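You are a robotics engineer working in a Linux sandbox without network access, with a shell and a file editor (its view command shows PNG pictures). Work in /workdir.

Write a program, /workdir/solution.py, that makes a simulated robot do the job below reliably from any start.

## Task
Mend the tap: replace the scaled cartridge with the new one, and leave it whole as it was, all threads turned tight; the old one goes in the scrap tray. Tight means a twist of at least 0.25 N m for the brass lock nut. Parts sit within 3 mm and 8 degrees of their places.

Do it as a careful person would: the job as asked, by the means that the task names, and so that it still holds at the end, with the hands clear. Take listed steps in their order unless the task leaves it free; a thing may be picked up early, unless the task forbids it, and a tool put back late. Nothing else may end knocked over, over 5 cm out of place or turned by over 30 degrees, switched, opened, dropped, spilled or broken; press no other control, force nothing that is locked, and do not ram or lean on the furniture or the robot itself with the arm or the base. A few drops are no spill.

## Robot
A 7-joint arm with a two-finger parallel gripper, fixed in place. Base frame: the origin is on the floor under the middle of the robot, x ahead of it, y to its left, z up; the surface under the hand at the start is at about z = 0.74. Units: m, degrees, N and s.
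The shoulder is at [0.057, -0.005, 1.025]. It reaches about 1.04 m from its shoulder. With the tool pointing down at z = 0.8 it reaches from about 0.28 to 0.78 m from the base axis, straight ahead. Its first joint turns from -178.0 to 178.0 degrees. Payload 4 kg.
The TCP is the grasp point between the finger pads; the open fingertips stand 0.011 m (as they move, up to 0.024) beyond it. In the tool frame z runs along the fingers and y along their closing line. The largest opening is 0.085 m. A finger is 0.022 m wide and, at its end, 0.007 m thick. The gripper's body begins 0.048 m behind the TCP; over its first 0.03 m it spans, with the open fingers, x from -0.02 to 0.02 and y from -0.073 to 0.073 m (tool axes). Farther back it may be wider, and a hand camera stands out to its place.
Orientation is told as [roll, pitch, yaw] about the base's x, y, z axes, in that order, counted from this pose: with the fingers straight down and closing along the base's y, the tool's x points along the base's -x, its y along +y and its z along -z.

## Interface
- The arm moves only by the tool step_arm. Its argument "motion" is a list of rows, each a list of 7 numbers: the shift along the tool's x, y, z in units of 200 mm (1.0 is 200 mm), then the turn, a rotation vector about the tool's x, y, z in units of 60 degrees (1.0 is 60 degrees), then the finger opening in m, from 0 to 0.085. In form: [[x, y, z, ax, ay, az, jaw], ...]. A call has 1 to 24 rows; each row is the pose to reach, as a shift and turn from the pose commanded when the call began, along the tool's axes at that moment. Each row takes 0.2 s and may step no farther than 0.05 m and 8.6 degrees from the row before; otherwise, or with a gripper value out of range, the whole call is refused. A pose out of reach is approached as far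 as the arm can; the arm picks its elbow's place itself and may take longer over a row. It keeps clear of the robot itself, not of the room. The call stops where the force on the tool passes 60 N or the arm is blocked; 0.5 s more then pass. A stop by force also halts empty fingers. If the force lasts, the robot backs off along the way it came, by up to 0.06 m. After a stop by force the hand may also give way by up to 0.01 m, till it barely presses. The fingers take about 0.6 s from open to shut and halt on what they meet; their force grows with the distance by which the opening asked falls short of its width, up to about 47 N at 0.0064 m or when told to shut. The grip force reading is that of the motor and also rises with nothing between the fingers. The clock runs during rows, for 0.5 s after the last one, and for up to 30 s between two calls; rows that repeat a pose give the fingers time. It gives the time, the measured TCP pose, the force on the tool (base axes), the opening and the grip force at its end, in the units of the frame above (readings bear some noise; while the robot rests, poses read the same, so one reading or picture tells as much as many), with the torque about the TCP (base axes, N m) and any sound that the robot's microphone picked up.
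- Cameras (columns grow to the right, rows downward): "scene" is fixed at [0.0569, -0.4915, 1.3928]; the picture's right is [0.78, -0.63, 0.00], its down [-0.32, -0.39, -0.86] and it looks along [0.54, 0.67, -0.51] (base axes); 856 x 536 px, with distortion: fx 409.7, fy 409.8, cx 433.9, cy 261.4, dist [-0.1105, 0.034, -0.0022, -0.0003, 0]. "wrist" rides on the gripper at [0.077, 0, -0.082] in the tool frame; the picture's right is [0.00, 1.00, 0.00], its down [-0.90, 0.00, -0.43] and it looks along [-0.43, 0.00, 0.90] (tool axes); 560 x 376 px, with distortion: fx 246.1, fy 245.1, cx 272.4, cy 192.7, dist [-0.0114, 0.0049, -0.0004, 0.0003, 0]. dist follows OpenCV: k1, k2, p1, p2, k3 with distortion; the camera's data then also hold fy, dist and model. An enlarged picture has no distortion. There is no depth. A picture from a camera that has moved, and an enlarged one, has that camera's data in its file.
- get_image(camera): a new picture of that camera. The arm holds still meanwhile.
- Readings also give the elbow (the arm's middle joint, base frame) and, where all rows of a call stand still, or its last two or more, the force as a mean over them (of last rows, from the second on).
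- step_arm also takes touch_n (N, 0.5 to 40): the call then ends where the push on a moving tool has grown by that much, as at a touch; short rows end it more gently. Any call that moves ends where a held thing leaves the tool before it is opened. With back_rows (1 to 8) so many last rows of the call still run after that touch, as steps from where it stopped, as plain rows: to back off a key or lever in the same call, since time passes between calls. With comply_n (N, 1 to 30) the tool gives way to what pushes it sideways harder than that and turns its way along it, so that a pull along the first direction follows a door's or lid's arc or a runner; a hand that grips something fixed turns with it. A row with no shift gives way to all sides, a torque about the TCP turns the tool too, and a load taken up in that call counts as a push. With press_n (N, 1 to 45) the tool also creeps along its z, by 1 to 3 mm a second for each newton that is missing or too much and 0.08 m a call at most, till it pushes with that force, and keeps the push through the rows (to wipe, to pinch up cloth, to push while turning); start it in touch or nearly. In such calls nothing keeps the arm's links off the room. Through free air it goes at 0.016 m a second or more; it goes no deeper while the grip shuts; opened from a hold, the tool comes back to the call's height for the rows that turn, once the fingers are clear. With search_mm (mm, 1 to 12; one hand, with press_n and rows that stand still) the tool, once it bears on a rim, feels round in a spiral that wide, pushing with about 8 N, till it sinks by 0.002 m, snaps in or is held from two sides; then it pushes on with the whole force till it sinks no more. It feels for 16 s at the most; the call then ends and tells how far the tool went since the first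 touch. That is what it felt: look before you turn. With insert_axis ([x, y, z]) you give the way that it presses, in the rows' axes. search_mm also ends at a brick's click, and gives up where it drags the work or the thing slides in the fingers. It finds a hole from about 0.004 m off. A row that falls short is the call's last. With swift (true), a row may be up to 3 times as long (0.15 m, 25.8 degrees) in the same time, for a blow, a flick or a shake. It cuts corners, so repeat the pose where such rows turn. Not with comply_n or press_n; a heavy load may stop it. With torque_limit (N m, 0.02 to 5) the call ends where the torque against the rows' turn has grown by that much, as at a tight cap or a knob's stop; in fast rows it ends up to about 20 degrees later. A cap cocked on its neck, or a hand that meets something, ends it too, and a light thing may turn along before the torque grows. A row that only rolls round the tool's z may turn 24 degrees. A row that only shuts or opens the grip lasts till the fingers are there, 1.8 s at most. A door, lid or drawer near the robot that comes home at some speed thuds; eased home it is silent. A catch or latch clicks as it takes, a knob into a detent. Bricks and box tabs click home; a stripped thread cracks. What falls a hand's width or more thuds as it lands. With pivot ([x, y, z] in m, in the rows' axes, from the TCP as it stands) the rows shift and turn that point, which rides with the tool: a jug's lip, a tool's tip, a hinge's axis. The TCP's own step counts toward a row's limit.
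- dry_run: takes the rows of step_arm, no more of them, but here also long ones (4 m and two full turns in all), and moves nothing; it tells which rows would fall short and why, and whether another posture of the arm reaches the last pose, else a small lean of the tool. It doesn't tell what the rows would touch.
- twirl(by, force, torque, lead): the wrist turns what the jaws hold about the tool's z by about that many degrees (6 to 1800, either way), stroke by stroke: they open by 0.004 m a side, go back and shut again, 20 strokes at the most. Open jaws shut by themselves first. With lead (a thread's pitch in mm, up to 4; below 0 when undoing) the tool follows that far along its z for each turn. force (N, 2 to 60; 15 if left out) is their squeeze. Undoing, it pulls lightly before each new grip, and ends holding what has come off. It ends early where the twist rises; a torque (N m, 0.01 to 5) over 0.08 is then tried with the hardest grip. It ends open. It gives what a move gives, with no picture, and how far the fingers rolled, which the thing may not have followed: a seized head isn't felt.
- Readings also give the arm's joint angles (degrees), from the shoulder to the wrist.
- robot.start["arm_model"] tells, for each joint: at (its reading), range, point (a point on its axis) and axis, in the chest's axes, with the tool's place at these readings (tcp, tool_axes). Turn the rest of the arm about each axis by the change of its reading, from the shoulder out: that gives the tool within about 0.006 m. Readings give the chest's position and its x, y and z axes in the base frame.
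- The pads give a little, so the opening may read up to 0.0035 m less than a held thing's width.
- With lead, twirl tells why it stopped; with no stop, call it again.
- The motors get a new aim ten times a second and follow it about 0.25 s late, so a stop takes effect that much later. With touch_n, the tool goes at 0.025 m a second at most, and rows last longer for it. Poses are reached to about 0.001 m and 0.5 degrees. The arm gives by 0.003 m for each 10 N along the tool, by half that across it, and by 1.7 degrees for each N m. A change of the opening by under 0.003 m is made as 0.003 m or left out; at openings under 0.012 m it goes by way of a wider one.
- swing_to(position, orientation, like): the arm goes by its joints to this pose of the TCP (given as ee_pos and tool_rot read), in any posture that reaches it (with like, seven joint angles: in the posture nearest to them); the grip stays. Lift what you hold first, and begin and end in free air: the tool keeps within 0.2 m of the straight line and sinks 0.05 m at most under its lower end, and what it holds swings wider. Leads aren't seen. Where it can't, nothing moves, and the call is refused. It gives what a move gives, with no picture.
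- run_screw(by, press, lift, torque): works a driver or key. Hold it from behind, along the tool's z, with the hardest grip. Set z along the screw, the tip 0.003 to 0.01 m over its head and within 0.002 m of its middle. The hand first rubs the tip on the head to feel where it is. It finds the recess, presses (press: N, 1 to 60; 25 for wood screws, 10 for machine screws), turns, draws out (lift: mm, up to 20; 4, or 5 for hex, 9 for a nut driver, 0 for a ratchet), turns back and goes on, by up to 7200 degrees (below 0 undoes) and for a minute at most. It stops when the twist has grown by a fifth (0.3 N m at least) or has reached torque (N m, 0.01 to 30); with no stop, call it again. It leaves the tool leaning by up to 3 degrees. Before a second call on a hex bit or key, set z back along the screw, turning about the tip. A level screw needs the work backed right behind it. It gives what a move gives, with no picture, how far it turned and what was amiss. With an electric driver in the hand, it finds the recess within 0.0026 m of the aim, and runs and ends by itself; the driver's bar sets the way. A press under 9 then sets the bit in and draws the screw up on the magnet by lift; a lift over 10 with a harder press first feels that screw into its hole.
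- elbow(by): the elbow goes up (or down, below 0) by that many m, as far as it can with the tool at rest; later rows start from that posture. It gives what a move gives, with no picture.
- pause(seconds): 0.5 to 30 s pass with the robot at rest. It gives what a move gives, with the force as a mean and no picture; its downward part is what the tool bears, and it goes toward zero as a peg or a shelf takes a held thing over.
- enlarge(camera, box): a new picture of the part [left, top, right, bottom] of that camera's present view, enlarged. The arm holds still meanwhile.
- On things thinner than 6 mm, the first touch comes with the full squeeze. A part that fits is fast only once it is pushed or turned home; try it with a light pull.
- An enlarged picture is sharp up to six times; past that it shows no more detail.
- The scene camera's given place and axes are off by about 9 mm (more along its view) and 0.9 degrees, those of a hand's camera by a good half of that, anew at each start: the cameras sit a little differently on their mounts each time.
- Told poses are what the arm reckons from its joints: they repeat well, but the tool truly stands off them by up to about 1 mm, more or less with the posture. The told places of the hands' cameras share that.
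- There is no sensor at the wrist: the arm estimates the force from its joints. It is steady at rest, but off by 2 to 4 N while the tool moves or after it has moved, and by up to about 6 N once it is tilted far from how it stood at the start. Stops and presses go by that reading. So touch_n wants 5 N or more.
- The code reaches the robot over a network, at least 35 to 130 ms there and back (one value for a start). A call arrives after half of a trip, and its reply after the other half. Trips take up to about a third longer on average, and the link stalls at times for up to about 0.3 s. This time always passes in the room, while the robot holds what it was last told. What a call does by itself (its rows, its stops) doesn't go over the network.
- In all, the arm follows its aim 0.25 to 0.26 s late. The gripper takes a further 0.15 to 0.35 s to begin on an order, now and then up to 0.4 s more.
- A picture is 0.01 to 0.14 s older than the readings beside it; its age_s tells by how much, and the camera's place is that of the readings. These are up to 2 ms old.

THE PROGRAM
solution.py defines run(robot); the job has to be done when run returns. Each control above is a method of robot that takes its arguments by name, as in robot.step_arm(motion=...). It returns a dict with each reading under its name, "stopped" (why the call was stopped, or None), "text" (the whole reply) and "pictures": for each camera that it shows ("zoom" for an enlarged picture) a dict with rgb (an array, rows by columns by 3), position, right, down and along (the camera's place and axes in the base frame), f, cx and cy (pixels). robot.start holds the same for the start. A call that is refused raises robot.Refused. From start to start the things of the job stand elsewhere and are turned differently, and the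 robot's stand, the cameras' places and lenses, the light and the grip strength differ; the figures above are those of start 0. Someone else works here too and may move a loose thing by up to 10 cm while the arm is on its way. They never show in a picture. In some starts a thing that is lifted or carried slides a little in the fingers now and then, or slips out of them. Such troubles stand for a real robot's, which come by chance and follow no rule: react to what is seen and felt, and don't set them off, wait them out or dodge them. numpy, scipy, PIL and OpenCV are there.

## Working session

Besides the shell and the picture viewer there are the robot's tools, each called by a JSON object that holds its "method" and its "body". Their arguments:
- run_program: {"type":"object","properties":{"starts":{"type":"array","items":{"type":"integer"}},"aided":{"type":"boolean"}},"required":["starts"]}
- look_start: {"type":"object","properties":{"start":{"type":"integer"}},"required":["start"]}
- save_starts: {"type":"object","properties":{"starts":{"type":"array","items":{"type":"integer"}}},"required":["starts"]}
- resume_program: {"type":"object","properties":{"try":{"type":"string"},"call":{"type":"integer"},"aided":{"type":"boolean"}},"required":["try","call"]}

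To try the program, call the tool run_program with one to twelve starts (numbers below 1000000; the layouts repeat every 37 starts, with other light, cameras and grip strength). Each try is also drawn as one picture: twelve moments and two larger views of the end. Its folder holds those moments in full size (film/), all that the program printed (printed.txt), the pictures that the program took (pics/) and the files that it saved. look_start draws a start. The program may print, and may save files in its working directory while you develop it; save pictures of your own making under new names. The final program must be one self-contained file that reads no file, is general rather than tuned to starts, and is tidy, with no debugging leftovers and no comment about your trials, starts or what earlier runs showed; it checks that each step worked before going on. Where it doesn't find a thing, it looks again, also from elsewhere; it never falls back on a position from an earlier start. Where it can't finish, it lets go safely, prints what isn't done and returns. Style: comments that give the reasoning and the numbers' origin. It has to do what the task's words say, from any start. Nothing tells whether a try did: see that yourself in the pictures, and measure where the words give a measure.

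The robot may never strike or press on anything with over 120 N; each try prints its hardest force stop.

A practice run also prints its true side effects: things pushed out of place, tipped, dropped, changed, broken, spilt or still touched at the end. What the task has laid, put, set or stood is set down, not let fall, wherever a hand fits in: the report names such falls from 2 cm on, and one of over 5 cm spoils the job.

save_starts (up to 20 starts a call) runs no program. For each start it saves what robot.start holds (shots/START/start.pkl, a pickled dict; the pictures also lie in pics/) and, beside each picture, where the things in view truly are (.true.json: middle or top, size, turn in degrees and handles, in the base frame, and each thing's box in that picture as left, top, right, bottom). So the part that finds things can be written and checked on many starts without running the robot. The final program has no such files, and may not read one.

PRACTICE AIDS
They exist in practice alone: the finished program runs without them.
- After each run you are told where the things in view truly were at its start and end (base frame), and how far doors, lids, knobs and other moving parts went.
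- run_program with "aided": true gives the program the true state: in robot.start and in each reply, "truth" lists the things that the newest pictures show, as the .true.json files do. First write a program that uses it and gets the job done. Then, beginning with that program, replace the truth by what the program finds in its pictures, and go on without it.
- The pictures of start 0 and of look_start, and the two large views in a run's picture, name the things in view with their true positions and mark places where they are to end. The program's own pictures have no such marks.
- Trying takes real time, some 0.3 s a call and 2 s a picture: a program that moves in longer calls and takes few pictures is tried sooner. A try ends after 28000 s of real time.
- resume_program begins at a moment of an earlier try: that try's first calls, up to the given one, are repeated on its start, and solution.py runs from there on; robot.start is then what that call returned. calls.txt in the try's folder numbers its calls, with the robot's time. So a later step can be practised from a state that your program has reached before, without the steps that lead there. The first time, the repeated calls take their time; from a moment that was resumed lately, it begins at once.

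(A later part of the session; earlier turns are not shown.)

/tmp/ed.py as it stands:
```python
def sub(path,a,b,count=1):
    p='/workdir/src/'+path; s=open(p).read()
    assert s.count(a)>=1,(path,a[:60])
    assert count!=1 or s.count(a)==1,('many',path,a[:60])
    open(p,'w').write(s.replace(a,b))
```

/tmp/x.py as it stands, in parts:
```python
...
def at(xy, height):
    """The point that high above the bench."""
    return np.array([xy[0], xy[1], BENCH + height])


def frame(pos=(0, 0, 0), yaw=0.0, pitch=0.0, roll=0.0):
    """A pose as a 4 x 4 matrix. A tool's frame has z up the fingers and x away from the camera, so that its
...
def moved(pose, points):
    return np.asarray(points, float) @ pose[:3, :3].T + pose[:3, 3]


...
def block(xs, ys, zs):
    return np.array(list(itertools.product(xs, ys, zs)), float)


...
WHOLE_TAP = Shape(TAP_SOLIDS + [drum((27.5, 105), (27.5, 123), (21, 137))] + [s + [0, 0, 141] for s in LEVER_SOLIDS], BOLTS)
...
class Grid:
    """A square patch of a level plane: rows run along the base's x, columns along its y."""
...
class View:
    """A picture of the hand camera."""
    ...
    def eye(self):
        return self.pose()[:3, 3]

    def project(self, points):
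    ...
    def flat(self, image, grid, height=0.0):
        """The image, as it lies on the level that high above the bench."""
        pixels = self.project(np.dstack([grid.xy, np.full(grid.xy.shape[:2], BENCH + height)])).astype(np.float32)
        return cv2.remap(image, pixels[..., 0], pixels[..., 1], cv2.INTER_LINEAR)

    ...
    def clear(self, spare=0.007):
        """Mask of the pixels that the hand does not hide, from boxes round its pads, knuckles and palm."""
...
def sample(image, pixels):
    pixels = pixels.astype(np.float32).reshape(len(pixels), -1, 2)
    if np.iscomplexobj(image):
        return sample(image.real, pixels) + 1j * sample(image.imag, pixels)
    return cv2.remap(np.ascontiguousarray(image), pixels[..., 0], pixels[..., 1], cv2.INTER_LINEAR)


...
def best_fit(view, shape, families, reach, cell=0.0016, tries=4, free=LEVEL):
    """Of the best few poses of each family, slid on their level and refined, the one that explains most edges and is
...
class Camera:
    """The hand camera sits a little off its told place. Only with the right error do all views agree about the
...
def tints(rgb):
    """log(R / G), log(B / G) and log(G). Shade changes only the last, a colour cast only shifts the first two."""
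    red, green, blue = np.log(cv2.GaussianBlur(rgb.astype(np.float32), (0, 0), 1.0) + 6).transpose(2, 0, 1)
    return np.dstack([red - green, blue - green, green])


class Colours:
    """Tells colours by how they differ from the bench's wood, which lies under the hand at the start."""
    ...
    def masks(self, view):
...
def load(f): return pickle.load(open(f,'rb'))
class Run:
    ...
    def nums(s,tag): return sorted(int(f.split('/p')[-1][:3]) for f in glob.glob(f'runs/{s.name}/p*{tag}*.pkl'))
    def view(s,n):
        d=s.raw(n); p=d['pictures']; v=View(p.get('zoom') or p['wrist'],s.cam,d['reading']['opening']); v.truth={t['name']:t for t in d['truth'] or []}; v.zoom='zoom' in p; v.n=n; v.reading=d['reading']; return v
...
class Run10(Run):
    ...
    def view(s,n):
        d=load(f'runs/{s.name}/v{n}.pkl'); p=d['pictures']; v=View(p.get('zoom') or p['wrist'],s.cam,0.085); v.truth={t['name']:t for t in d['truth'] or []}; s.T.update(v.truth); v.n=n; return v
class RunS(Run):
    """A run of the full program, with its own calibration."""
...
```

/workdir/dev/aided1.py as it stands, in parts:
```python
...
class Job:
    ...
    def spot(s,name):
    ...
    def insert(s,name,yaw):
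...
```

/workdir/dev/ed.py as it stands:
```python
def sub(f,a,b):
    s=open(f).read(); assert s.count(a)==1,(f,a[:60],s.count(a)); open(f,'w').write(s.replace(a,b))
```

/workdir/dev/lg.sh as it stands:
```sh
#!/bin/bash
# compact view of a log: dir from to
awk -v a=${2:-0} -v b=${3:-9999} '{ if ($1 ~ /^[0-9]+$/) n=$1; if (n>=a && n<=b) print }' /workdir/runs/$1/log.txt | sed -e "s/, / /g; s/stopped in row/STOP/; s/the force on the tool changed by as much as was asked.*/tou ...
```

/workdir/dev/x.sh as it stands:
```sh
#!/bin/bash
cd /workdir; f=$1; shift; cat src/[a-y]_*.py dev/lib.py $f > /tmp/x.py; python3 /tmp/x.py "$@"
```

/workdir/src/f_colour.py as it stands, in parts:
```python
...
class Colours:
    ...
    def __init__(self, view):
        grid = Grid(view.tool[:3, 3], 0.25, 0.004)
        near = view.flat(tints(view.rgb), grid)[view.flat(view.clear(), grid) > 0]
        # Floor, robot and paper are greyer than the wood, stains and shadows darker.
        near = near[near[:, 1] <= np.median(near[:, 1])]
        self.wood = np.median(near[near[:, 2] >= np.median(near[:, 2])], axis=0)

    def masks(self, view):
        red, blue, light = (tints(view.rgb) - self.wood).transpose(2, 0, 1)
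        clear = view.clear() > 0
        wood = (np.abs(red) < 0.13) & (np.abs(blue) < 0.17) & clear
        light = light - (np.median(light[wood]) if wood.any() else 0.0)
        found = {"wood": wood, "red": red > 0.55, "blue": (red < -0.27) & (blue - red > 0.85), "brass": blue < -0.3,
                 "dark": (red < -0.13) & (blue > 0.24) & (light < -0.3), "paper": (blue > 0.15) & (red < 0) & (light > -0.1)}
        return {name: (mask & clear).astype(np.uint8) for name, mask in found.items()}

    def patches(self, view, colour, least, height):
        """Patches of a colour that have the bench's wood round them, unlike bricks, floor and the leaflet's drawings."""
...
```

View /workdir/pics/a.png

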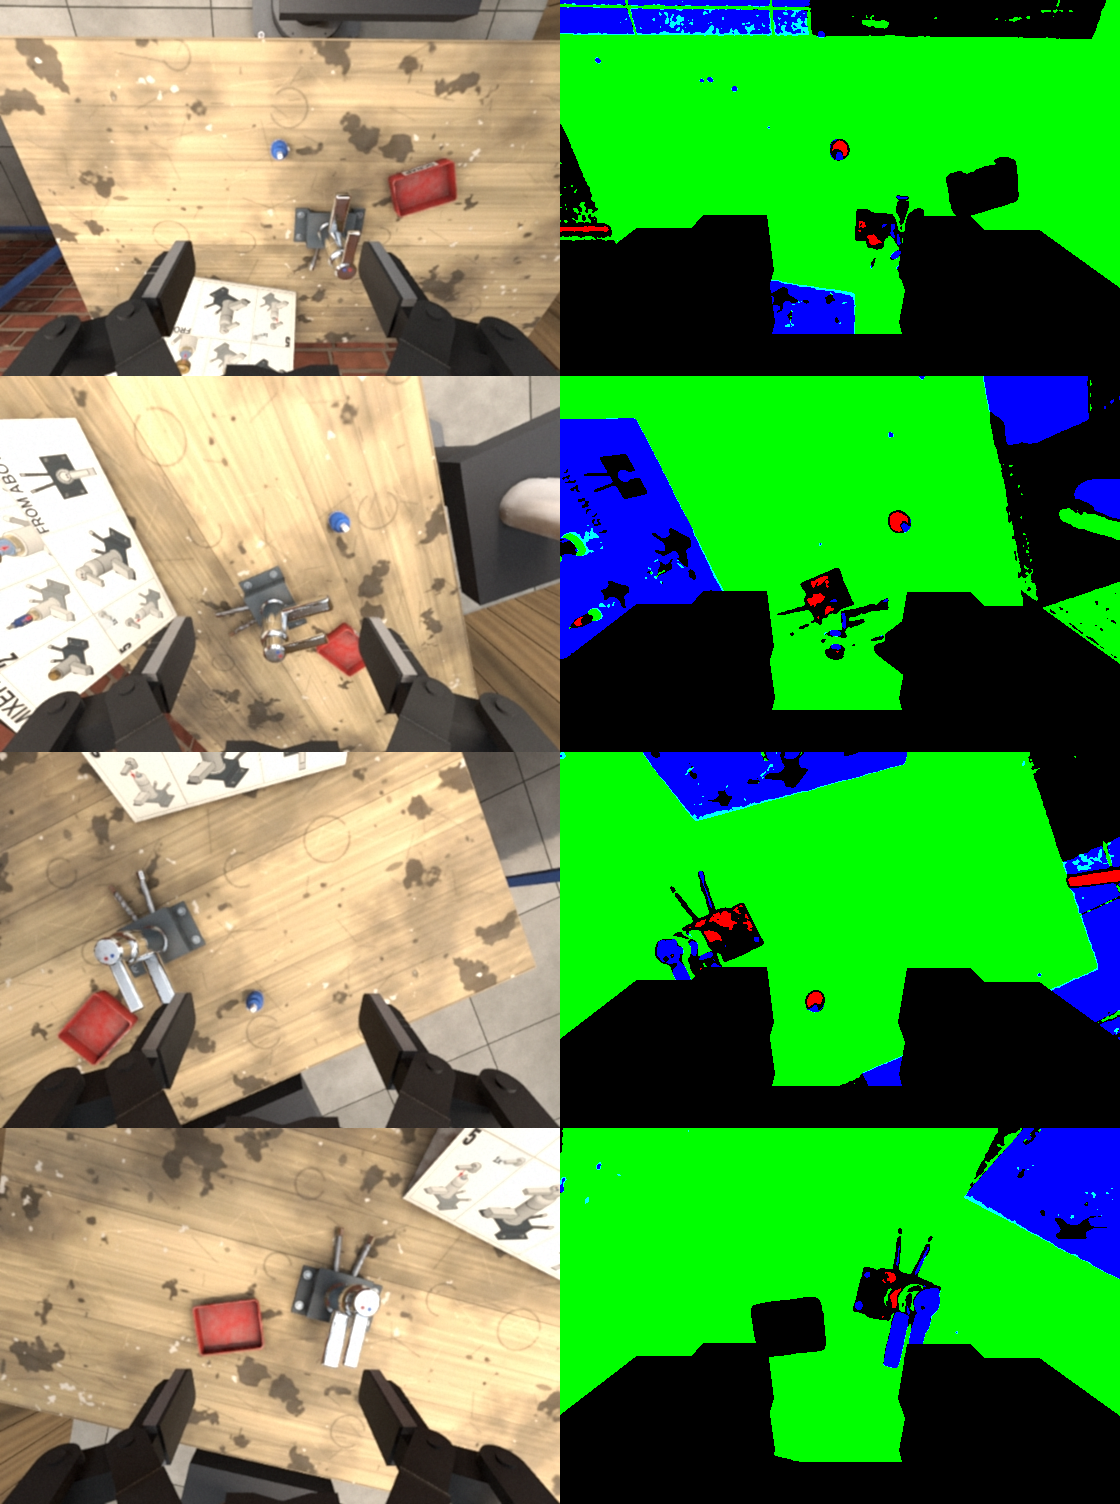

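{"method": "save_starts", "body": {"starts": [1000,1001,1002,1003,1004,1005,1006,1007,1008,1009,1010,1011,1012,1013,1014,1015,1016,1017,1018,1019]}}

```text
shots/1000: start.pkl, pics/000_scene.true.json, pics/000_wrist.true.json
shots/1001: start.pkl, pics/000_scene.true.json, pics/000_wrist.true.json
shots/1002: start.pkl, pics/000_scene.true.json, pics/000_wrist.true.json
shots/1003: start.pkl, pics/000_scene.true.json, pics/000_wrist.true.json
shots/1004: start.pkl, pics/000_scene.true.json, pics/000_wrist.true.json
shots/1005: start.pkl, pics/000_scene.true.json, pics/000_wrist.true.json
shots/1006: start.pkl, pics/000_scene.true.json, pics/000_wrist.true.json
shots/1007: start.pkl, pics/000_scene.true.json, pics/000_wrist.true.json
shots/1008: start.pkl, pics/000_scene.true.json, pics/000_wrist.true.json
shots/1009: start.pkl, pics/000_scene.true.json, pics/000_wrist.true.json
shots/1010: start.pkl, pics/000_scene.true.json, pics/000_wrist.true.json
shots/1011: start.pkl, pics/000_scene.true.json, pics/000_wrist.true.json
shots/1012: start.pkl, pics/000_scene.true.json, pics/000_wrist.true.json
shots/1013: start.pkl, pics/000_scene.true.json, pics/000_wrist.true.json
shots/1014: start.pkl, pics/000_scene.true.json, pics/000_wrist.true.json
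shots/1015: start.pkl, pics/000_scene.true.json, pics/000_wrist.true.json
shots/1016: start.pkl, pics/000_scene.true.json, pics/000_wrist.true.json
shots/1017: start.pkl, pics/000_scene.true.json, pics/000_wrist.true.json
shots/1018: start.pkl, pics/000_scene.true.json, pics/000_wrist.true.json
shots/1019: start.pkl, pics/000_scene.true.json, pics/000_wrist.true.json
```

{"method": "save_starts", "body": {"starts": [1020,1021,1022,1023,1024,1025,1026,1027,1028,1029,1030,1031,1032,1033,1034,1035,1036,1037,1038,1039]}}

```text
shots/1020: start.pkl, pics/000_scene.true.json, pics/000_wrist.true.json
shots/1021: start.pkl, pics/000_scene.true.json, pics/000_wrist.true.json
shots/1022: start.pkl, pics/000_scene.true.json, pics/000_wrist.true.json
shots/1023: start.pkl, pics/000_scene.true.json, pics/000_wrist.true.json
shots/1024: start.pkl, pics/000_scene.true.json, pics/000_wrist.true.json
shots/1025: start.pkl, pics/000_scene.true.json, pics/000_wrist.true.json
shots/1026: start.pkl, pics/000_scene.true.json, pics/000_wrist.true.json
shots/1027: start.pkl, pics/000_scene.true.json, pics/000_wrist.true.json
shots/1028: start.pkl, pics/000_scene.true.json, pics/000_wrist.true.json
shots/1029: start.pkl, pics/000_scene.true.json, pics/000_wrist.true.json
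shots/1030: start.pkl, pics/000_scene.true.json, pics/000_wrist.true.json
shots/1031: start.pkl, pics/000_scene.true.json, pics/000_wrist.true.json
shots/1032: start.pkl, pics/000_scene.true.json, pics/000_wrist.true.json
shots/1033: start.pkl, pics/000_scene.true.json, pics/000_wrist.true.json
shots/1034: start.pkl, pics/000_scene.true.json, pics/000_wrist.true.json
shots/1035: start.pkl, pics/000_scene.true.json, pics/000_wrist.true.json
shots/1036: start.pkl, pics/000_scene.true.json, pics/000_wrist.true.json
shots/1037: start.pkl, pics/000_scene.true.json, pics/000_wrist.true.json
shots/1038: start.pkl, pics/000_scene.true.json, pics/000_wrist.true.json
shots/1039: start.pkl, pics/000_scene.true.json, pics/000_wrist.true.json
```

{"method": "save_starts", "body": {"starts": [1040,1041,1042,1043,1044,1045,1046,1047,1048,1049,1050,1051,1052,1053,1054,1055,1056,1057,1058,1059]}}

```text
shots/1040: start.pkl, pics/000_scene.true.json, pics/000_wrist.true.json
shots/1041: start.pkl, pics/000_scene.true.json, pics/000_wrist.true.json
shots/1042: start.pkl, pics/000_scene.true.json, pics/000_wrist.true.json
shots/1043: start.pkl, pics/000_scene.true.json, pics/000_wrist.true.json
shots/1044: start.pkl, pics/000_scene.true.json, pics/000_wrist.true.json
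shots/1045: start.pkl, pics/000_scene.true.json, pics/000_wrist.true.json
shots/1046: start.pkl, pics/000_scene.true.json, pics/000_wrist.true.json
shots/1047: start.pkl, pics/000_scene.true.json, pics/000_wrist.true.json
shots/1048: start.pkl, pics/000_scene.true.json, pics/000_wrist.true.json
shots/1049: start.pkl, pics/000_scene.true.json, pics/000_wrist.true.json
shots/1050: start.pkl, pics/000_scene.true.json, pics/000_wrist.true.json
shots/1051: start.pkl, pics/000_scene.true.json, pics/000_wrist.true.json
shots/1052: start.pkl, pics/000_scene.true.json, pics/000_wrist.true.json
shots/1053: start.pkl, pics/000_scene.true.json, pics/000_wrist.true.json
shots/1054: start.pkl, pics/000_scene.true.json, pics/000_wrist.true.json
shots/1055: start.pkl, pics/000_scene.true.json, pics/000_wrist.true.json
shots/1056: start.pkl, pics/000_scene.true.json, pics/000_wrist.true.json
shots/1057: start.pkl, pics/000_scene.true.json, pics/000_wrist.true.json
shots/1058: start.pkl, pics/000_scene.true.json, pics/000_wrist.true.json
shots/1059: start.pkl, pics/000_scene.true.json, pics/000_wrist.true.json
```

{"method": "save_starts", "body": {"starts": [1060,1061,1062,1063,1064,1065,1066,1067,1068,1069,1070,1071,1072,1073,1074,1075,1076,1077,1078,1079]}}

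```text
shots/1060: start.pkl, pics/000_scene.true.json, pics/000_wrist.true.json
shots/1061: start.pkl, pics/000_scene.true.json, pics/000_wrist.true.json
shots/1062: start.pkl, pics/000_scene.true.json, pics/000_wrist.true.json
shots/1063: start.pkl, pics/000_scene.true.json, pics/000_wrist.true.json
shots/1064: start.pkl, pics/000_scene.true.json, pics/000_wrist.true.json
shots/1065: start.pkl, pics/000_scene.true.json, pics/000_wrist.true.json
shots/1066: start.pkl, pics/000_scene.true.json, pics/000_wrist.true.json
shots/1067: start.pkl, pics/000_scene.true.json, pics/000_wrist.true.json
shots/1068: start.pkl, pics/000_scene.true.json, pics/000_wrist.true.json
shots/1069: start.pkl, pics/000_scene.true.json, pics/000_wrist.true.json
shots/1070: start.pkl, pics/000_scene.true.json, pics/000_wrist.true.json
shots/1071: start.pkl, pics/000_scene.true.json, pics/000_wrist.true.json
shots/1072: start.pkl, pics/000_scene.true.json, pics/000_wrist.true.json
shots/1073: start.pkl, pics/000_scene.true.json, pics/000_wrist.true.json
shots/1074: start.pkl, pics/000_scene.true.json, pics/000_wrist.true.json
shots/1075: start.pkl, pics/000_scene.true.json, pics/000_wrist.true.json
shots/1076: start.pkl, pics/000_scene.true.json, pics/000_wrist.true.json
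shots/1077: start.pkl, pics/000_scene.true.json, pics/000_wrist.true.json
shots/1078: start.pkl, pics/000_scene.true.json, pics/000_wrist.true.json
shots/1079: start.pkl, pics/000_scene.true.json, pics/000_wrist.true.json
```

```bash
cd /workdir && cat shots/1000/pics/000_wrist.true.json | head -c 900; echo; cat > dev/t_col.py <<'E'
import os
rows=[]
fs=sorted(glob.glob('shots/*/start.pkl'),key=lambda f:int(f.split('/')[1]))
for f in fs:
    st=load(f); k=f.split('/')[1]; cam=Camera(st); v=View(st['pictures']['wrist'],cam,st['opening']); col=Colours(v)
    T=json.load(open(f'shots/{k}/pics/000_scene.true.json')); T=T if isinstance(T,list) else T['things']
    T={t['name']:t for t in T}
    m=col.masks(v); t=tints(v.rgb)-col.wood
    w=m['wood']>0; clip=(v.rgb[w].max(axis=1)>=250).mean()
    sh=[x for n,x in T.items() if 'shroud' in n]; xy=np.array((sh[0].get('centre') or sh[0]['middle'])[:2]) if sh else None
    o=''
    if xy is not None:
        g=Grid(xy,0.08,0.002); F=v.flat(t,g,0.015); c=v.flat(v.clear(),g,0.015)>0
        sel=c&(F[...,1]>0.18)&(F[...,2]<-0.45)
        if sel.sum()>200: o=f'plate {sel.sum()*4} red {np.percentile(F[sel][:,0],[20,50,80]).round(2)} blue {np.percentile(F[sel][:,1],[20,50,80]).round(2)} L {np.percentile(F[sel][:,2],[20,50,80]).round(2)}'
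    rows.append((col.wood[0],f'{k} wood {col.wood.round(2)} G {np.exp(col.wood[2]):.0f} clip {clip:.2f} {o}'))
for _,r in sorted(rows): print(r)
E
dev/x.sh dev/t_col.py | awk 'NR<=22 || NR%5==0'
```

```text
{"time_s": 0.0, "things": [{"name": "new cartridge", "centre": [0.647, -0.175, 0.775], "size": [0.035, 0.038, 0.071], "yaw": 179.0, "tilt": 0, "foot_top_z": [0.74, 0.811], "box": [296, 227, 315, 255]}, {"name": "chrome dome shroud", "centre": [0.65, 0.1, 0.861], "size": [0.055, 0.055, 0.032], "yaw": -90.0, "tilt": 0, "foot_top_z": [0.845, 0.878], "box": [441, 255, 479, 287]}, {"name": "chrome mixer lever", "centre": [0.613, 0.1, 0.897], "size": [0.042, 0.117, 0.031], "yaw": -90.0, "tilt": 0, "foot_top_z": [0.881, 0.913], "box": [456, 247, 511, 300]}, {"name": "scrap tray", "top": [0.626, 0.277, 0.744], "size": [0.124, 0.094], "yaw": -66.0}]}
11 wood [-0.07 -0.15  5.14] G 171 clip 0.00 plate 11316 red [-0.2  -0.18 -0.15] blue [0.24 0.27 0.29] L [-0.94 -0.78 -0.63]
22 wood [ 0.03 -0.18  5.05] G 156 clip 0.00 plate 10992 red [-0.2  -0.17 -0.14] blue [0.23 0.26 0.28] L [-1.   -0.75 -0.62]
1053 wood [ 0.07 -0.15  5.19] G 179 clip 0.00 plate 6344 red [-0.17 -0.15 -0.12] blue [0.23 0.25 0.26] L [-1.27 -1.08 -0.91]
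1011 wood [ 0.08 -0.25  5.12] G 167 clip 0.00 plate 12376 red [-0.21 -0.18 -0.13] blue [0.25 0.31 0.33] L [-1.   -0.85 -0.72]
30 wood [ 0.08 -0.17  5.21] G 183 clip 0.00 plate 11780 red [-0.19 -0.17 -0.13] blue [0.23 0.26 0.28] L [-1.13 -0.74 -0.62]
35 wood [ 0.08 -0.18  5.23] G 186 clip 0.00 plate 4416 red [-0.2  -0.18 -0.15] blue [0.24 0.27 0.28] L [-1.09 -0.95 -0.83]
8 wood [ 0.08 -0.24  4.97] G 144 clip 0.00 plate 11220 red [-0.18 -0.16 -0.13] blue [0.23 0.27 0.28] L [-1.02 -0.84 -0.6 ]
28 wood [ 0.09 -0.21  5.04] G 154 clip 0.00 plate 3736 red [-0.19 -0.18 -0.15] blue [0.25 0.27 0.28] L [-0.86 -0.69 -0.58]
1075 wood [ 0.09 -0.22  5.15] G 172 clip 0.00 plate 11144 red [-0.18 -0.16 -0.13] blue [0.24 0.26 0.28] L [-1.16 -0.66 -0.53]
1015 wood [ 0.09 -0.24  5.16] G 174 clip 0.00 plate 9892 red [-0.19 -0.17 -0.15] blue [0.23 0.26 0.27] L [-0.92 -0.73 -0.6 ]
0 wood [ 0.09 -0.26  5.11] G 166 clip 0.00 
1034 wood [ 0.09 -0.19  5.25] G 191 clip 0.00 
32 wood [ 0.09 -0.2   5.05] G 155 clip 0.00 
1046 wood [ 0.09 -0.24  5.09] G 163 clip 0.00 plate 9648 red [-0.18 -0.16 -0.12] blue [0.23 0.26 0.28] L [-1.01 -0.8  -0.53]
1008 wood [ 0.09 -0.18  5.06] G 157 clip 0.00 plate 3204 red [-0.19 -0.17 -0.13] blue [0.23 0.28 0.3 ] L [-0.95 -0.77 -0.63]
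1004 wood [ 0.1  -0.19  5.37] G 215 clip 0.10 plate 4524 red [-0.16 -0.14 -0.11] blue [0.2  0.22 0.24] L [-1.34 -1.15 -0.89]
25 wood [ 0.1  -0.22  5.14] G 171 clip 0.00 plate 8864 red [-0.2  -0.18 -0.15] blue [0.25 0.27 0.29] L [-0.98 -0.82 -0.74]
29 wood [ 0.1  -0.18  5.02] G 151 clip 0.00 plate 10952 red [-0.18 -0.16 -0.13] blue [0.23 0.26 0.27] L [-1.17 -0.83 -0.53]
1035 wood [ 0.1  -0.25  4.99] G 148 clip 0.00 plate 7532 red [-0.17 -0.14 -0.11] blue [0.23 0.26 0.28] L [-1.43 -1.19 -0.87]
1022 wood [ 0.1  -0.26  5.05] G 156 clip 0.00 plate 6940 red [-0.19 -0.17 -0.15] blue [0.25 0.28 0.29] L [-0.85 -0.7  -0.61]
1020 wood [ 0.1  -0.21  5.05] G 156 clip 0.00 plate 11780 red [-0.21 -0.19 -0.14] blue [0.24 0.29 0.3 ] L [-0.96 -0.79 -0.68]
1042 wood [ 0.1  -0.21  5.13] G 169 clip 0.00 plate 10316 red [-0.19 -0.18 -0.14] blue [0.25 0.28 0.31] L [-1.15 -0.9  -0.76]
1045 wood [ 0.1  -0.23  5.2 ] G 181 clip 0.01 plate 6436 red [-0.18 -0.15 -0.13] blue [0.24 0.27 0.28] L [-1.4  -1.14 -0.84]
1017 wood [ 0.1  -0.19  5.19] G 179 clip 0.00 plate 2280 red [-0.18 -0.16 -0.13] blue [0.22 0.25 0.26] L [-1.11 -0.92 -0.77]
1047 wood [ 0.11 -0.18  5.  ] G 149 clip 0.00 plate 9848 red [-0.18 -0.16 -0.12] blue [0.23 0.26 0.28] L [-1.16 -0.89 -0.55]
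1021 wood [ 0.11 -0.22  5.03] G 153 clip 0.00 plate 6344 red [-0.18 -0.16 -0.13] blue [0.24 0.27 0.29] L [-1.17 -1.   -0.89]
31 wood [ 0.12 -0.23  4.99] G 147 clip 0.00 plate 10468 red [-0.18 -0.17 -0.13] blue [0.25 0.28 0.29] L [-1.06 -0.84 -0.62]
34 wood [ 0.12 -0.23  4.99] G 147 clip 0.00 plate 12012 red [-0.19 -0.17 -0.13] blue [0.24 0.28 0.3 ] L [-0.98 -0.81 -0.67]
19 wood [ 0.12 -0.24  4.99] G 148 clip 0.00 
6 wood [ 0.12 -0.29  5.1 ] G 164 clip 0.00 plate 11116 red [-0.18 -0.17 -0.12] blue [0.24 0.28 0.3 ] L [-1.1  -0.91 -0.59]
1014 wood [ 0.13 -0.21  5.04] G 155 clip 0.00 plate 2592 red [-0.19 -0.17 -0.14] blue [0.28 0.3  0.32] L [-1.41 -1.02 -0.79]
23 wood [ 0.13 -0.24  5.02] G 152 clip 0.00 plate 10292 red [-0.18 -0.16 -0.12] blue [0.24 0.27 0.29] L [-1.07 -0.85 -0.59]
1057 wood [ 0.13 -0.24  5.41] G 225 clip 0.13 plate 8068 red [-0.18 -0.17 -0.14] blue [0.24 0.25 0.27] L [-1.03 -0.86 -0.75]
1073 wood [ 0.13 -0.28  5.  ] G 148 clip 0.00 plate 8912 red [-0.17 -0.15 -0.11] blue [0.23 0.25 0.26] L [-1.22 -0.97 -0.55]
1072 wood [ 0.14 -0.23  5.12] G 167 clip 0.00 plate 6332 red [-0.19 -0.18 -0.16] blue [0.26 0.28 0.29] L [-0.84 -0.72 -0.66]
1007 wood [ 0.14 -0.26  4.99] G 147 clip 0.00 plate 3080 red [-0.18 -0.14 -0.1 ] blue [0.26 0.29 0.32] L [-1.53 -1.07 -0.83]
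1009 wood [ 0.15 -0.3   5.11] G 166 clip 0.00 plate 11468 red [-0.19 -0.16 -0.1 ] blue [0.23 0.26 0.28] L [-1.03 -0.73 -0.61]
1064 wood [ 0.15 -0.29  5.07] G 160 clip 0.00 plate 11384 red [-0.18 -0.16 -0.11] blue [0.24 0.27 0.29] L [-1.32 -0.91 -0.58]
1003 wood [ 0.16 -0.25  5.13] G 168 clip 0.00 plate 3968 red [-0.17 -0.15 -0.12] blue [0.25 0.27 0.28] L [-1.2  -0.84 -0.74]
1079 wood [ 0.16 -0.25  5.11] G 165 clip 0.00 plate 10252 red [-0.17 -0.14 -0.11] blue [0.24 0.27 0.28] L [-1.3  -1.   -0.61]
1010 wood [ 0.18 -0.29  5.06] G 158 clip 0.00 plate 10412 red [-0.19 -0.17 -0.13] blue [0.25 0.27 0.29] L [-1.04 -0.76 -0.64]
```

```bash
cd /workdir && nproc && python3 - <<'E'
import sys; sys.path.insert(0,'dev')
from ed import sub
sub('src/f_colour.py','''"dark": (red < -0.13) & (blue > 0.24) & (light < -0.3)''','''"dark": (red < -0.06) & (blue > 0.17) & (light < -0.35)''')
sub('src/f_colour.py','''        near = view.flat(tints(view.rgb), grid)[view.flat(view.clear(), grid) > 0]
''','''        near = view.flat(tints(view.rgb), grid)[view.flat(view.clear() * (view.rgb.max(axis=2) < 250), grid) > 0]
''')
E
cat > dev/t_spot.py <<'E'
import os, multiprocessing as mp
cv2.setNumThreads(1)
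def cands(col,v):
    out=[]
    for cells in col.patches(v,'dark',2500,0.02)[:4]:
        poses=[frame(at(cells.mean(axis=0),0),yaw) for yaw in range(0,360,10)]
        p,s,l=best_fit(v,WHOLE_TAP,[poses],0.07,0.004,3)
        if p is not None: out.append((p,s,l,len(cells)*4))
    return out
def job(a):
    kind,k=a
    if kind=='shot':
        st=load(f'shots/{k}/start.pkl'); cam=Camera(st); vs=[View(st['pictures']['wrist'],cam,st['opening'])]
        T=json.load(open(f'shots/{k}/pics/000_scene.true.json'))['things']; xy=[t['centre'][:2] for t in T if 'shroud' in t['name']]
        if not xy: return []
        xy=np.array(xy[0])
    else:
        R=RunS(k); R.cam.error=np.eye(4); vs=[R.view(n) for n in [0]+R.nums('survey')[:2]]; vs=[v for v in vs if not v.zoom]
        xy=load(sorted(glob.glob(f'runs/{k}/state_0*.pkl'))[0])['tap'][:2,3]
    col=Colours(vs[0]); res=[]
    for i,v in enumerate(vs):
        u=v.project(at(xy,0.02)); vis=(sample(v.clear(),v.project(moved(frame(at(xy,0.02)),block((-.05,0,.05),(-.05,0,.05),[0]))))>0).mean()
        res.append((k,i,round(vis,2),[(np.linalg.norm(p[:2,3]-xy)<0.03,round(s,2),int(l),n) for p,s,l,n in cands(col,v)]))
    return res
if __name__=='__main__':
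    jobs=[('shot',f.split('/')[1]) for f in sorted(glob.glob('shots/*/start.pkl'))]+[('run',f.split('/')[1]) for f in sorted(glob.glob('runs/02[069]*/state_survey.pkl'))]
    with mp.Pool(os.cpu_count()) as P: R=[r for x in P.map(job,jobs) for r in x]
    pickle.dump(R,open('/tmp/spot.pkl','wb'))
    true=[(c[1],c[2]) for r in R for c in r[3] if c[0]]; false=[(c[1],c[2],r[0],r[1]) for r in R for c in r[3] if not c[0]]
    print(len(R),'true shares',np.percentile([t[0] for t in true],[0,5,20,50,80]),'len',np.percentile([t[1] for t in true],[0,5,50]))
    print('false',len(false),sorted(false,reverse=True)[:15])
    for r in R:
        if r[2]>0.7 and not any(c[0] and c[1]>0.26 and c[2]>900 for c in r[3]): print('miss',r)
E
time dev/x.sh dev/t_spot.py
```

```text
2multiprocessing.pool.RemoteTraceback: 
"""
Traceback (most recent call last):
  File "/tmp/x.py", line 1744, in job
    xy=load(sorted(glob.glob(f'runs/{k}/state_0*.pkl'))[0])['tap'][:2,3]
            ~~~~~~~~~~~~~~~~~~~~~~~~~~~~~~~~~~~~~~~~~~~^^^
IndexError: list index out of range
"""

The above exception was the direct cause of the following exception:

Traceback (most recent call last):
  File "/tmp/x.py", line 1752, in <module>
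    with mp.Pool(os.cpu_count()) as P: R=[r for x in P.map(job,jobs) for r in x]
                                                     ~~~~~^^^^^^^^^^
IndexError: list index out of range

real	4m33.311s
user	8m32.701s
sys	0m11.240s
```

```bash
cd /workdir && sed -i "s#state_0\*.pkl#state_[0-9]*.pkl#" dev/t_spot.py && cat src/[a-y]_*.py dev/lib.py dev/t_spot.py > /tmp/spot_test.py && (OMP_NUM_THREADS=1 OPENBLAS_NUM_THREADS=1 nohup python3 /tmp/spot_test.py > /tmp/spot.out 2>&1 &) ; dev/lg.sh 029_start124 0 999 170 | grep -n "Setback\|MONKEY\|=== done" | head -50; dev/lg.sh 029_start126 0 999 170 | grep -n "Setback\|MONKEY\|=== done" | head -30
```

```text
12:=== done survey True tap [599.7 49.9 0]
23:>>> MONKEY drops lever off [ 3. -2.  3.] [-7.  0.]
26:>>> Setback: the lever slipped out of the fingers.
49:=== done take_off lever True tap [599.7 50.2 0]
62:=== done take_off shroud True tap [600.0 50.2 0]
87:=== done take_off nut True tap [600.0 50.2 0]
97:>>> MONKEY drops old cartridge off [3. 3. 3.] [-4. 10.]
100:>>> Setback: the old cartridge slipped out of the fingers.
136:>>> Setback: the fingers didn't find the old cartridge.
174:>>> Setback: the old cartridge is no longer where it was.
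226:>>> Setback: the fingers didn't find the old cartridge.
263:>>> Setback: the old cartridge is no longer where it was.
301:>>> Setback: the fingers didn't find the old cartridge.
353:=== done scrap True tap [600.2 50.2 0]
381:=== done put_on new cartridge True tap [600.2 50.2 0]
418:=== done put_on nut True tap [600.2 50.3 0]
446:=== done put_on shroud True tap [600.2 50.3 0]
456:>>> Setback: the fingers didn't find the lever.
472:>>> Setback: the fingers didn't find the lever.
487:>>> Setback: the fingers didn't find the lever.
502:>>> Setback: the fingers didn't find the lever.
514:>>> Setback: the lever is no longer where it was.
529:>>> Setback: the fingers didn't find the lever.
544:>>> Setback: the fingers didn't find the lever.
559:>>> Setback: the fingers didn't find the lever.
565:=== done put_on lever False tap [600.2 50.3 0]
13:=== done survey True tap [649.9 50.1 0]
27:=== done take_off lever True tap [649.9 49.9 0]
40:=== done take_off shroud True tap [649.9 49.8 0]
65:=== done take_off nut True tap [649.8 50.0 0]
84:=== done scrap True tap [649.7 50.0 0]
101:>>> MONKEY drops new cartridge on [-9.  1.  3.] [1. 9.]
104:>>> Setback: the new cartridge slipped out of the fingers.
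161:=== done put_on new cartridge True tap [649.7 50.0 0]
178:>>> MONKEY drops nut on [7. 5. 3.] [-8. -6.]
181:>>> Setback: the nut slipped out of the fingers.
243:=== done put_on nut True tap [649.8 50.2 0]
271:=== done put_on shroud True tap [649.8 50.2 0]
288:>>> MONKEY drops lever on [3. 2. 3.] [-2.  0.]
291:>>> Setback: the lever slipped out of the fingers.
319:>>> Setback: the fingers didn't find the lever.
335:>>> Setback: the fingers didn't find the lever.
351:>>> Setback: the fingers didn't find the lever.
367:>>> Setback: the fingers didn't find the lever.
383:>>> Setback: the fingers didn't find the lever.
399:>>> Setback: the fingers didn't find the lever.
415:>>> Setback: the fingers didn't find the lever.
421:=== done put_on lever False tap [649.8 50.2 0]
```

```bash
cd /workdir && dev/lg.sh 029_start124 0 999 150 | sed -n '23,49p;446,475p'; echo; dev/lg.sh 029_start126 0 999 150 | sed -n '288,336p'
```

```text
>>> MONKEY drops lever off [ 3. -2.  3.] [-7.  0.]
20 regard_ t34.3 n3 [597.9 51.9 246.2] [-6.8 0.1 179.9] F [0 0.8 -1.8] Tz -0.11 op 61.9 0 q7 -20  
21 regard_ t36.0 n2 [597.6 52.0 245.9] [-6.8 0.1 179.9] F [-0.2 0.69 -1.33] Tz -0.08 op 0 45 q7 -20  
>>> Setback: the lever slipped out of the fingers.
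22 rise t37.2 n3 [597.8 52.3 296.0] [-6.8 0.1 179.9] F [0.4 -0.4 -0.8] Tz 0.04 op 0 46 q7 -19  
23 hover t39.4 n7 [410.3 -58.0 138.5] [0 0 170.6] F [0.79 -0.09 -1.2] Tz 0 op 85.2 0 q7 -24  
   fit CARTRIDGE 0.76 [484.7 -67.1 0] [0 0 26.0] 278
   found new cartridge True
  T new cartridge [0.486 -0.066 0.775] 116.0 tilt 0 [0.74 0.811]
25 find t42.4 n8 [527.4 -147.1 399.9] [0.1 14.8 162.4] F [-0.77 0.18 0.53] Tz 0.05 op 85.2 0 q7 -13  
27 find t44.5 n6 [548.5 38.6 399.9] [0 27.9 -175.4] F [-0.27 -0.18 0.66] Tz -0.01 op 85.2 0 q7 -10  
28 unwind t47.7 n0 [548.5 38.8 400.3] [-0.2 27.9 -175.4] F [-1.7 -1.0 -0.4] Tz -0.01 op 85.2 0 q7 0 {'position': [0.5485384772840312 0.038987771853316
30 find t49.8 n6 [498.5 219.3 399.4] [0.4 14.8 -153.7] F [-0.12 0.5 0.7] Tz -0.05 op 85.2 0 q7 -4  
32 find t51.9 n6 [515.3 40.5 267.9] [0.3 0.2 -179.2] F [0 0.24 -0.03] Tz -0.03 op 85.2 0 q7 -5  
   fit TRAY 0.4 [622.3 275.8 0] [0 0 117.3] 1989
   fit TRAY 0.39 [622.9 277.5 0] [0 0 116.3] 1680
   fit TRAY 0.49 [622.1 278.3 0] [0 0 117.2] 1566
   fit TRAY 0.4 [623.0 276.0 0] [0 0 114.6] 1601
34 hover t57.0 n6 [472.9 139.0 137.3] [0 0 -161.4] F [0.4 0.36 0.54] Tz 0.13 op 85.2 0 q7 -4  
   fit LEVER 0.72 [500.4 180.9 27.1] [180.0 -2.0 -82.2] 488
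   found lever True
  T mixer lever [0.505 0.143 0.753] -173.0 tilt 177 [0.734 0.771]
36 hover t62.5 n8 [511.6 107.4 137.8] [-0.1 -0.2 -82.4] F [0 0.07 0.32] Tz -0.05 op 85.2 0 q7 49  
   fit LEVER 0.77 [500.7 180.6 27.1] [-180.0 -2.0 -82.1] 371
   found lever True
  T mixer lever [0.505 0.143 0.753] -173.0 tilt 177 [0.734 0.771]
=== done take_off lever True tap [599.7 50.2 0]
=== done put_on shroud True tap [600.2 50.3 0]
339 hover t617.4 n4 [553.0 49.9 248.1] [0 0 -179.9] F [0.78 0.58 -1.37] Tz -0.06 op 85.2 0 q7 -8  
   fit LEVER 0.5 [609.5 50.6 138.3] [-4.3 18.7 179.7] 559
   found lever True
  T mixer lever [0.504 0.143 0.753] -173.0 tilt 177 [0.734 0.771]
341 pick t623.5 n4 [601.1 49.5 202.9] [0.1 18.8 -178.7] F [-0.74 -0.12 1.06] Tz -0.04 op 60.5 0 q7 -9  
   note look_again [0.4423 390.5519] [0.3 0.2 -0.5] [0.4 -0.3 0.2]
343 reach_down t626.5 n7 [600.7 49.1 161.2] [0.1 18.8 -178.7] F [-0.5 -0.2 1.8] Tz 0.02 op 60.5 0 q7 -10 {'touch_n': 7} 
344 pick t628.4 n2 [601.1 50.6 163.9] [-0.1 18.9 -178.7] F [-1.09 0.85 3.22] Tz 0.04 op 9.1 56 q7 -10  
345 pick t630.0 n2 [601.5 49.2 161.1] [0.2 18.7 -178.8] F [-0.19 -0.13 1.12] Tz 0.05 op 60.5 0 q7 -10  
>>> Setback: the fingers didn't find the lever.
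346 rise t631.3 n3 [600.9 48.9 211.8] [0.2 18.7 -178.8] F [0 -0.5 -0.5] Tz 0.02 op 60.5 0 q7 -9  
347 hover t633.0 n4 [553.3 49.9 248.2] [-0.3 0.2 179.6] F [-0.41 -0.18 0.39] Tz -0.06 op 85.2 0 q7 -8  
   fit LEVER 0.52 [609.6 50.0 143.5] [-5.8 21.8 178.8] 545
   found lever True
  T mixer lever [0.504 0.143 0.753] -173.0 tilt 177 [0.734 0.771]
349 hover t638.8 n3 [553.3 49.9 248.2] [-0.3 0.2 179.6] F [0.17 -0.22 0.23] Tz -0.06 op 85.2 0 q7 -8  
   fit LEVER 0.51 [609.5 49.9 143.1] [-5.8 21.8 178.7] 545
   found lever True
  T mixer lever [0.504 0.143 0.753] -173.0 tilt 177 [0.734 0.771]
351 dry every row is in reach
352 pick t645.4 n5 [600.6 47.4 208.2] [-0.3 22.5 -166.3] F [-1.7 -0.61 -0.05] Tz 0 op 60.5 0 q7 10  
   note look_again [0.493 460.9383] [1.0 -0.8 -2.6] [0.5 -1.4 0.4]
354 reach_down t648.5 n7 [600.4 48.7 162.7] [-0.3 22.5 -165.8] F [-1.1 -0.1 -0.7] Tz 0.17 op 60.5 0 q7 10 {'touch_n': 7} 
355 pick t650.5 n2 [600.6 50.3 164.9] [-0.3 22.6 -166.2] F [-1.73 1.03 1.98] Tz -0.29 op 10.8 57 q7 10  
356 pick t652.8 n2 [600.4 50.0 164.9] [-0.3 22.6 -166.1] F [-0.56 -0.01 -0.05] Tz -0.05 op 60.5 0 q7 10  
>>> Setback: the fingers didn't find the lever.
357 rise t654.2 n3 [601.0 49.0 213.6] [-0.3 22.7 -165.6] F [-0.2 0.6 -1.7] Tz -0.12 op 60.5 0 q7 11  
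358 hover t656.0 n5 [553.7 48.7 246.8] [0.4 0.2 -179.7] F [-0.03 -0.44 0.12] Tz -0.09 op 85.2 0 q7 -7  
   fit LEVER 0.5 [609.7 50.2 137.1] [-4.2 18.5 179.4] 558

>>> MONKEY drops lever on [3. 2. 3.] [-2.  0.]
229 regard_ t414.3 n3 [646.7 47.0 251.0] [-1.7 0.2 -179.9] F [0.5 -0.3 -0.9] Tz 0.06 op 62.0 0 q7 3  
230 regard_ t416.5 n2 [646.9 47.3 250.8] [-1.7 0.2 -179.9] F [0.65 -0.68 -0.54] Tz 0.05 op 0 42 q7 3  
>>> Setback: the lever slipped out of the fingers.
231 rise t417.6 n3 [647.1 47.7 300.6] [-1.7 0.3 -180.0] F [0.5 0.7 0.2] Tz 0.03 op 0 42 q7 2  
232 find t419.6 n7 [527.0 -149.1 399.2] [-0.2 14.6 162.2] F [1.07 1.58 -1.04] Tz -0.05 op 85.3 0 q7 6  
234 find t421.4 n6 [548.9 36.9 400.1] [-0.2 27.8 -176.2] F [0.58 -0.71 0.73] Tz 0.07 op 85.3 0 q7 1  
236 find t423.3 n6 [499.9 217.0 400.8] [-0.3 15.1 -154.1] F [0.76 0.03 -0.46] Tz 0.09 op 85.3 0 q7 0  
238 find t425.4 n7 [570.8 44.3 268.5] [-0.4 -0.3 179.6] F [0.7 0.88 0.15] Tz -0.04 op 85.3 0 q7 0  
   fit TRAY 0.39 [594.4 287.3 0] [0 0 64.9] 2131
   fit TRAY 0.33 [596.4 288.9 0] [0 0 63.5] 1700
   fit TRAY 0.44 [593.7 288.3 0] [0 0 63.6] 1495
   fit TRAY 0.37 [594.5 289.1 0] [0 0 64.8] 2089
240 hover t430.6 n7 [704.4 190.6 138.3] [-0.3 -0.3 -163.7] F [0.78 -0.32 -0.51] Tz 0.12 op 85.3 0 q7 3  
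   fit LEVER 0.25 [706.3 133.9 27.1] [180.0 -2.0 90.9] 481
242 hover t435.4 n5 [561.7 146.1 139.3] [-0.3 0 -164.1] F [0.25 0.2 0.42] Tz 0.08 op 85.3 0 q7 4  
   fit LEVER 0.36 [595.5 142.1 27.1] [180.0 -2.0 -84.1] 490
244 hover t440.3 n5 [603.1 50.7 249.0] [-0.2 0 179.8] F [0.28 0.13 -0.89] Tz 0.07 op 85.3 0 q7 0  
   fit LEVER 0.48 [663.2 51.0 144.9] [-4.4 20.6 179.6] 540
   found lever True
  T mixer lever [0.604 0.113 0.787] -168.0 tilt 132 [0.732 0.842]
246 hover t446.1 n3 [602.9 50.8 248.6] [-0.2 -0.1 179.8] F [0.37 0.25 -1.3] Tz 0.07 op 85.3 0 q7 0  
   fit LEVER 0.48 [663.2 50.9 145.7] [-4.5 21.3 179.4] 534
   found lever True
  T mixer lever [0.604 0.113 0.787] -168.0 tilt 132 [0.732 0.842]
248 dry every row is in reach
249 pick t452.4 n5 [654.5 50.1 210.6] [-0.4 21.6 -168.6] F [0.23 -0.91 -0.6] Tz 0.18 op 60.0 0 q7 26  
   note look_again [0.3301 447.2336] [0.9 -0.4 -1.1] [0.5 -0.1 0.2]
251 reach_down t455.2 n7 [654.1 50.1 166.6] [-0.4 21.6 -168.7] F [0.8 0.5 1.3] Tz 0.22 op 60.0 0 q7 28 {'touch_n': 7} 
252 pick t457.1 n2 [654.1 50.6 166.5] [0.1 21.6 -168.9] F [0.66 1.14 1.28] Tz -0.08 op 9.6 52 q7 27  
253 pick t458.9 n2 [653.7 50.8 166.7] [-0.4 21.4 -168.7] F [0.64 0.68 0.67] Tz 0.05 op 60.8 0 q7 28  
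>>> Setback: the fingers didn't find the lever.
254 rise t460.0 n3 [653.8 50.8 216.9] [-0.4 21.4 -168.7] F [0.3 0.6 -0.6] Tz -0.08 op 60.8 0 q7 25  
255 hover t461.6 n5 [603.0 49.5 248.8] [-0.1 0.2 179.9] F [1.16 0.54 -0.78] Tz 0.14 op 85.3 0 q7 0  
   fit LEVER 0.45 [663.1 51.2 144.7] [-4.4 20.9 179.7] 539
   found lever True
  T mixer lever [0.604 0.113 0.787] -168.0 tilt 132 [0.732 0.842]
257 hover t467.2 n3 [603.0 49.6 248.8] [0 0.2 180.0] F [1.07 0.41 -1.43] Tz 0.13 op 85.3 0 q7 0  
   fit LEVER 0.45 [663.1 51.3 144.9] [-4.4 20.9 179.7] 539
   found lever True
  T mixer lever [0.604 0.113 0.787] -168.0 tilt 132 [0.732 0.842]
259 dry every row is in reach
260 pick t472.1 n5 [653.9 48.9 210.6] [0.2 21.6 -167.9] F [0.12 0.15 0.11] Tz -0.02 op 60.4 0 q7 18  
   note look_again [0.329 437.5401] [-2.2 -2.0 3.6] [-1.8 1.6 0.8]
262 reach_down t474.9 n7 [655.0 50.4 171.8] [0.2 21.6 -166.9] F [0.5 1.3 2.5] Tz 0.14 op 60.4 0 q7 20 {'touch_n': 7} 
263 pick t476.8 n2 [654.7 51.3 171.7] [0.2 21.6 -167.0] F [0.5 2.07 2.05] Tz 0.06 op 9.6 52 q7 20  
264 pick t478.5 n2 [655.1 50.4 171.7] [0.3 21.6 -166.8] F [0.55 1.64 1.04] Tz 0.05 op 60.4 0 q7 20  
>>> Setback: the fingers didn't find the lever.
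265 rise t479.7 n3 [654.4 50.1 221.8] [0.3 21.6 -166.8] F [0.2 0 -0.8] Tz -0.1 op 60.4 0 q7 18  
```

```bash
cd /workdir && dev/lg.sh 029_start128 0 999 150 | grep -n "Setback\|MONKEY\|=== done" | head -40; dev/lg.sh 029_start124 0 999 150 | grep -B1 -A1 "found lever" | grep -v "^--" | awk 'NR%3!=2' | cut -c1-100 | head -40; cat /tmp/spot.out
```

```text
12:=== done survey True tap [599.9 100.1 0]
23:>>> MONKEY drops lever off [-4.  3.  3.] [5. 0.]
26:>>> Setback: the lever slipped out of the fingers.
48:=== done take_off lever True tap [599.9 100.2 0]
58:>>> MONKEY drops shroud off [3. 5. 3.] [-11.   8.]
61:>>> Setback: the shroud slipped out of the fingers.
94:=== done take_off shroud True tap [599.7 100.1 0]
117:>>> MONKEY drops nut off [-1.  6.  3.] [-8. -2.]
120:>>> Setback: the nut slipped out of the fingers.
162:=== done take_off nut True tap [599.9 99.9 0]
172:>>> MONKEY drops old cartridge off [8. 9. 3.] [-2.  6.]
175:>>> Setback: the old cartridge slipped out of the fingers.
215:>>> Setback: the fingers didn't find the old cartridge.
251:>>> Setback: the hand can't reach into the tray.
290:>>> Setback: the old cartridge slipped out of the fingers.
342:=== done scrap True tap [599.6 99.9 0]
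359:>>> MONKEY drops new cartridge on [-0. -2.  3.] [ 7. -7.]
362:>>> Setback: the new cartridge slipped out of the fingers.
434:=== done put_on new cartridge True tap [599.6 99.9 0]
477:=== done put_on nut True tap [599.6 99.8 0]
505:=== done put_on shroud True tap [599.6 99.8 0]
510:>>> Setback: the hand had no room to take the lever.
520:>>> Setback: the hand had no room to take the lever.
530:>>> Setback: the hand had no room to take the lever.
540:>>> Setback: the hand had no room to take the lever.
550:>>> Setback: the hand had no room to take the lever.
560:>>> Setback: the hand had no room to take the lever.
570:>>> Setback: the hand had no room to take the lever.
580:>>> Setback: the hand had no room to take the lever.
586:=== done put_on lever False tap [599.6 99.8 0]
   fit LEVER 0.72 [500.4 180.9 27.1] [180.0 -2.0 -82.2] 488
  T mixer lever [0.505 0.143 0.753] -173.0 tilt 177 [0.734 0.771]
   fit LEVER 0.77 [500.7 180.6 27.1] [-180.0 -2.0 -82.1] 371
  T mixer lever [0.505 0.143 0.753] -173.0 tilt 177 [0.734 0.771]
   fit LEVER 0.59 [500.2 181.0 27.1] [180.0 -2.0 -81.9] 371
  T mixer lever [0.504 0.143 0.753] -173.0 tilt 177 [0.734 0.771]
   fit LEVER 0.61 [500.3 181.0 27.1] [180.0 -2.0 -82.1] 369
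  T mixer lever [0.504 0.143 0.753] -173.0 tilt 177 [0.734 0.771]
   fit LEVER 0.52 [608.9 49.3 123.3] [-4.4 12.4 178.4] 577
  T mixer lever [0.504 0.143 0.753] -173.0 tilt 177 [0.734 0.771]
   fit LEVER 0.54 [608.6 48.8 122.3] [-3.0 11.7 178.5] 577
  T mixer lever [0.504 0.143 0.753] -173.0 tilt 177 [0.734 0.771]
   fit LEVER 0.53 [609.3 49.5 127.3] [-4.7 13.4 178.6] 577
  T mixer lever [0.504 0.143 0.753] -173.0 tilt 177 [0.734 0.771]
   fit LEVER 0.54 [609.1 49.9 123.1] [-3.8 9.7 178.9] 582
  T mixer lever [0.504 0.143 0.753] -173.0 tilt 177 [0.734 0.771]
   fit LEVER 0.5 [609.5 50.6 138.3] [-4.3 18.7 179.7] 559
  T mixer lever [0.504 0.143 0.753] -173.0 tilt 177 [0.734 0.771]
   fit LEVER 0.52 [609.6 50.0 143.5] [-5.8 21.8 178.8] 545
  T mixer lever [0.504 0.143 0.753] -173.0 tilt 177 [0.734 0.771]
   fit LEVER 0.51 [609.5 49.9 143.1] [-5.8 21.8 178.7] 545
  T mixer lever [0.504 0.143 0.753] -173.0 tilt 177 [0.734 0.771]
   fit LEVER 0.5 [609.7 50.2 137.1] [-4.2 18.5 179.4] 558
  T mixer lever [0.504 0.143 0.753] -173.0 tilt 177 [0.734 0.771]
   fit LEVER 0.51 [609.7 50.4 137.5] [-4.0 18.5 179.6] 558
  T mixer lever [0.504 0.143 0.753] -173.0 tilt 177 [0.734 0.771]
   fit LEVER 0.45 [606.4 49.1 147.8] [3.5 1.4 -178.4] 561
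  T mixer lever [0.504 0.143 0.753] -173.0 tilt 177 [0.734 0.771]
   fit LEVER 0.5 [610.0 50.2 137.8] [-4.5 19.0 179.6] 556
  T mixer lever [0.504 0.143 0.753] -173.0 tilt 177 [0.734 0.771]
   fit LEVER 0.44 [606.2 48.8 147.3] [3.7 0.6 -177.8] 568
  T mixer lever [0.504 0.143 0.753] -173.0 tilt 177 [0.734 0.771]
   fit LEVER 0.46 [606.3 49.3 147.0] [2.3 1.2 -177.9] 562
  T mixer lever [0.504 0.143 0.753] -173.0 tilt 177 [0.734 0.771]
   fit LEVER 0.48 [609.7 50.2 137.5] [-4.3 18.8 179.3] 558
  T mixer lever [0.504 0.143 0.753] -173.0 tilt 177 [0.734 0.771]
   fit LEVER 0.47 [609.7 50.3 137.6] [-3.6 18.8 179.4] 558
  T mixer lever [0.504 0.143 0.753] -173.0 tilt 177 [0.734 0.771]
   fit LEVER 0.47 [610.1 50.9 138.6] [-4.0 19.6 179.3] 555
  T mixer lever [0.504 0.143 0.753] -173.0 tilt 177 [0.734 0.771]
```

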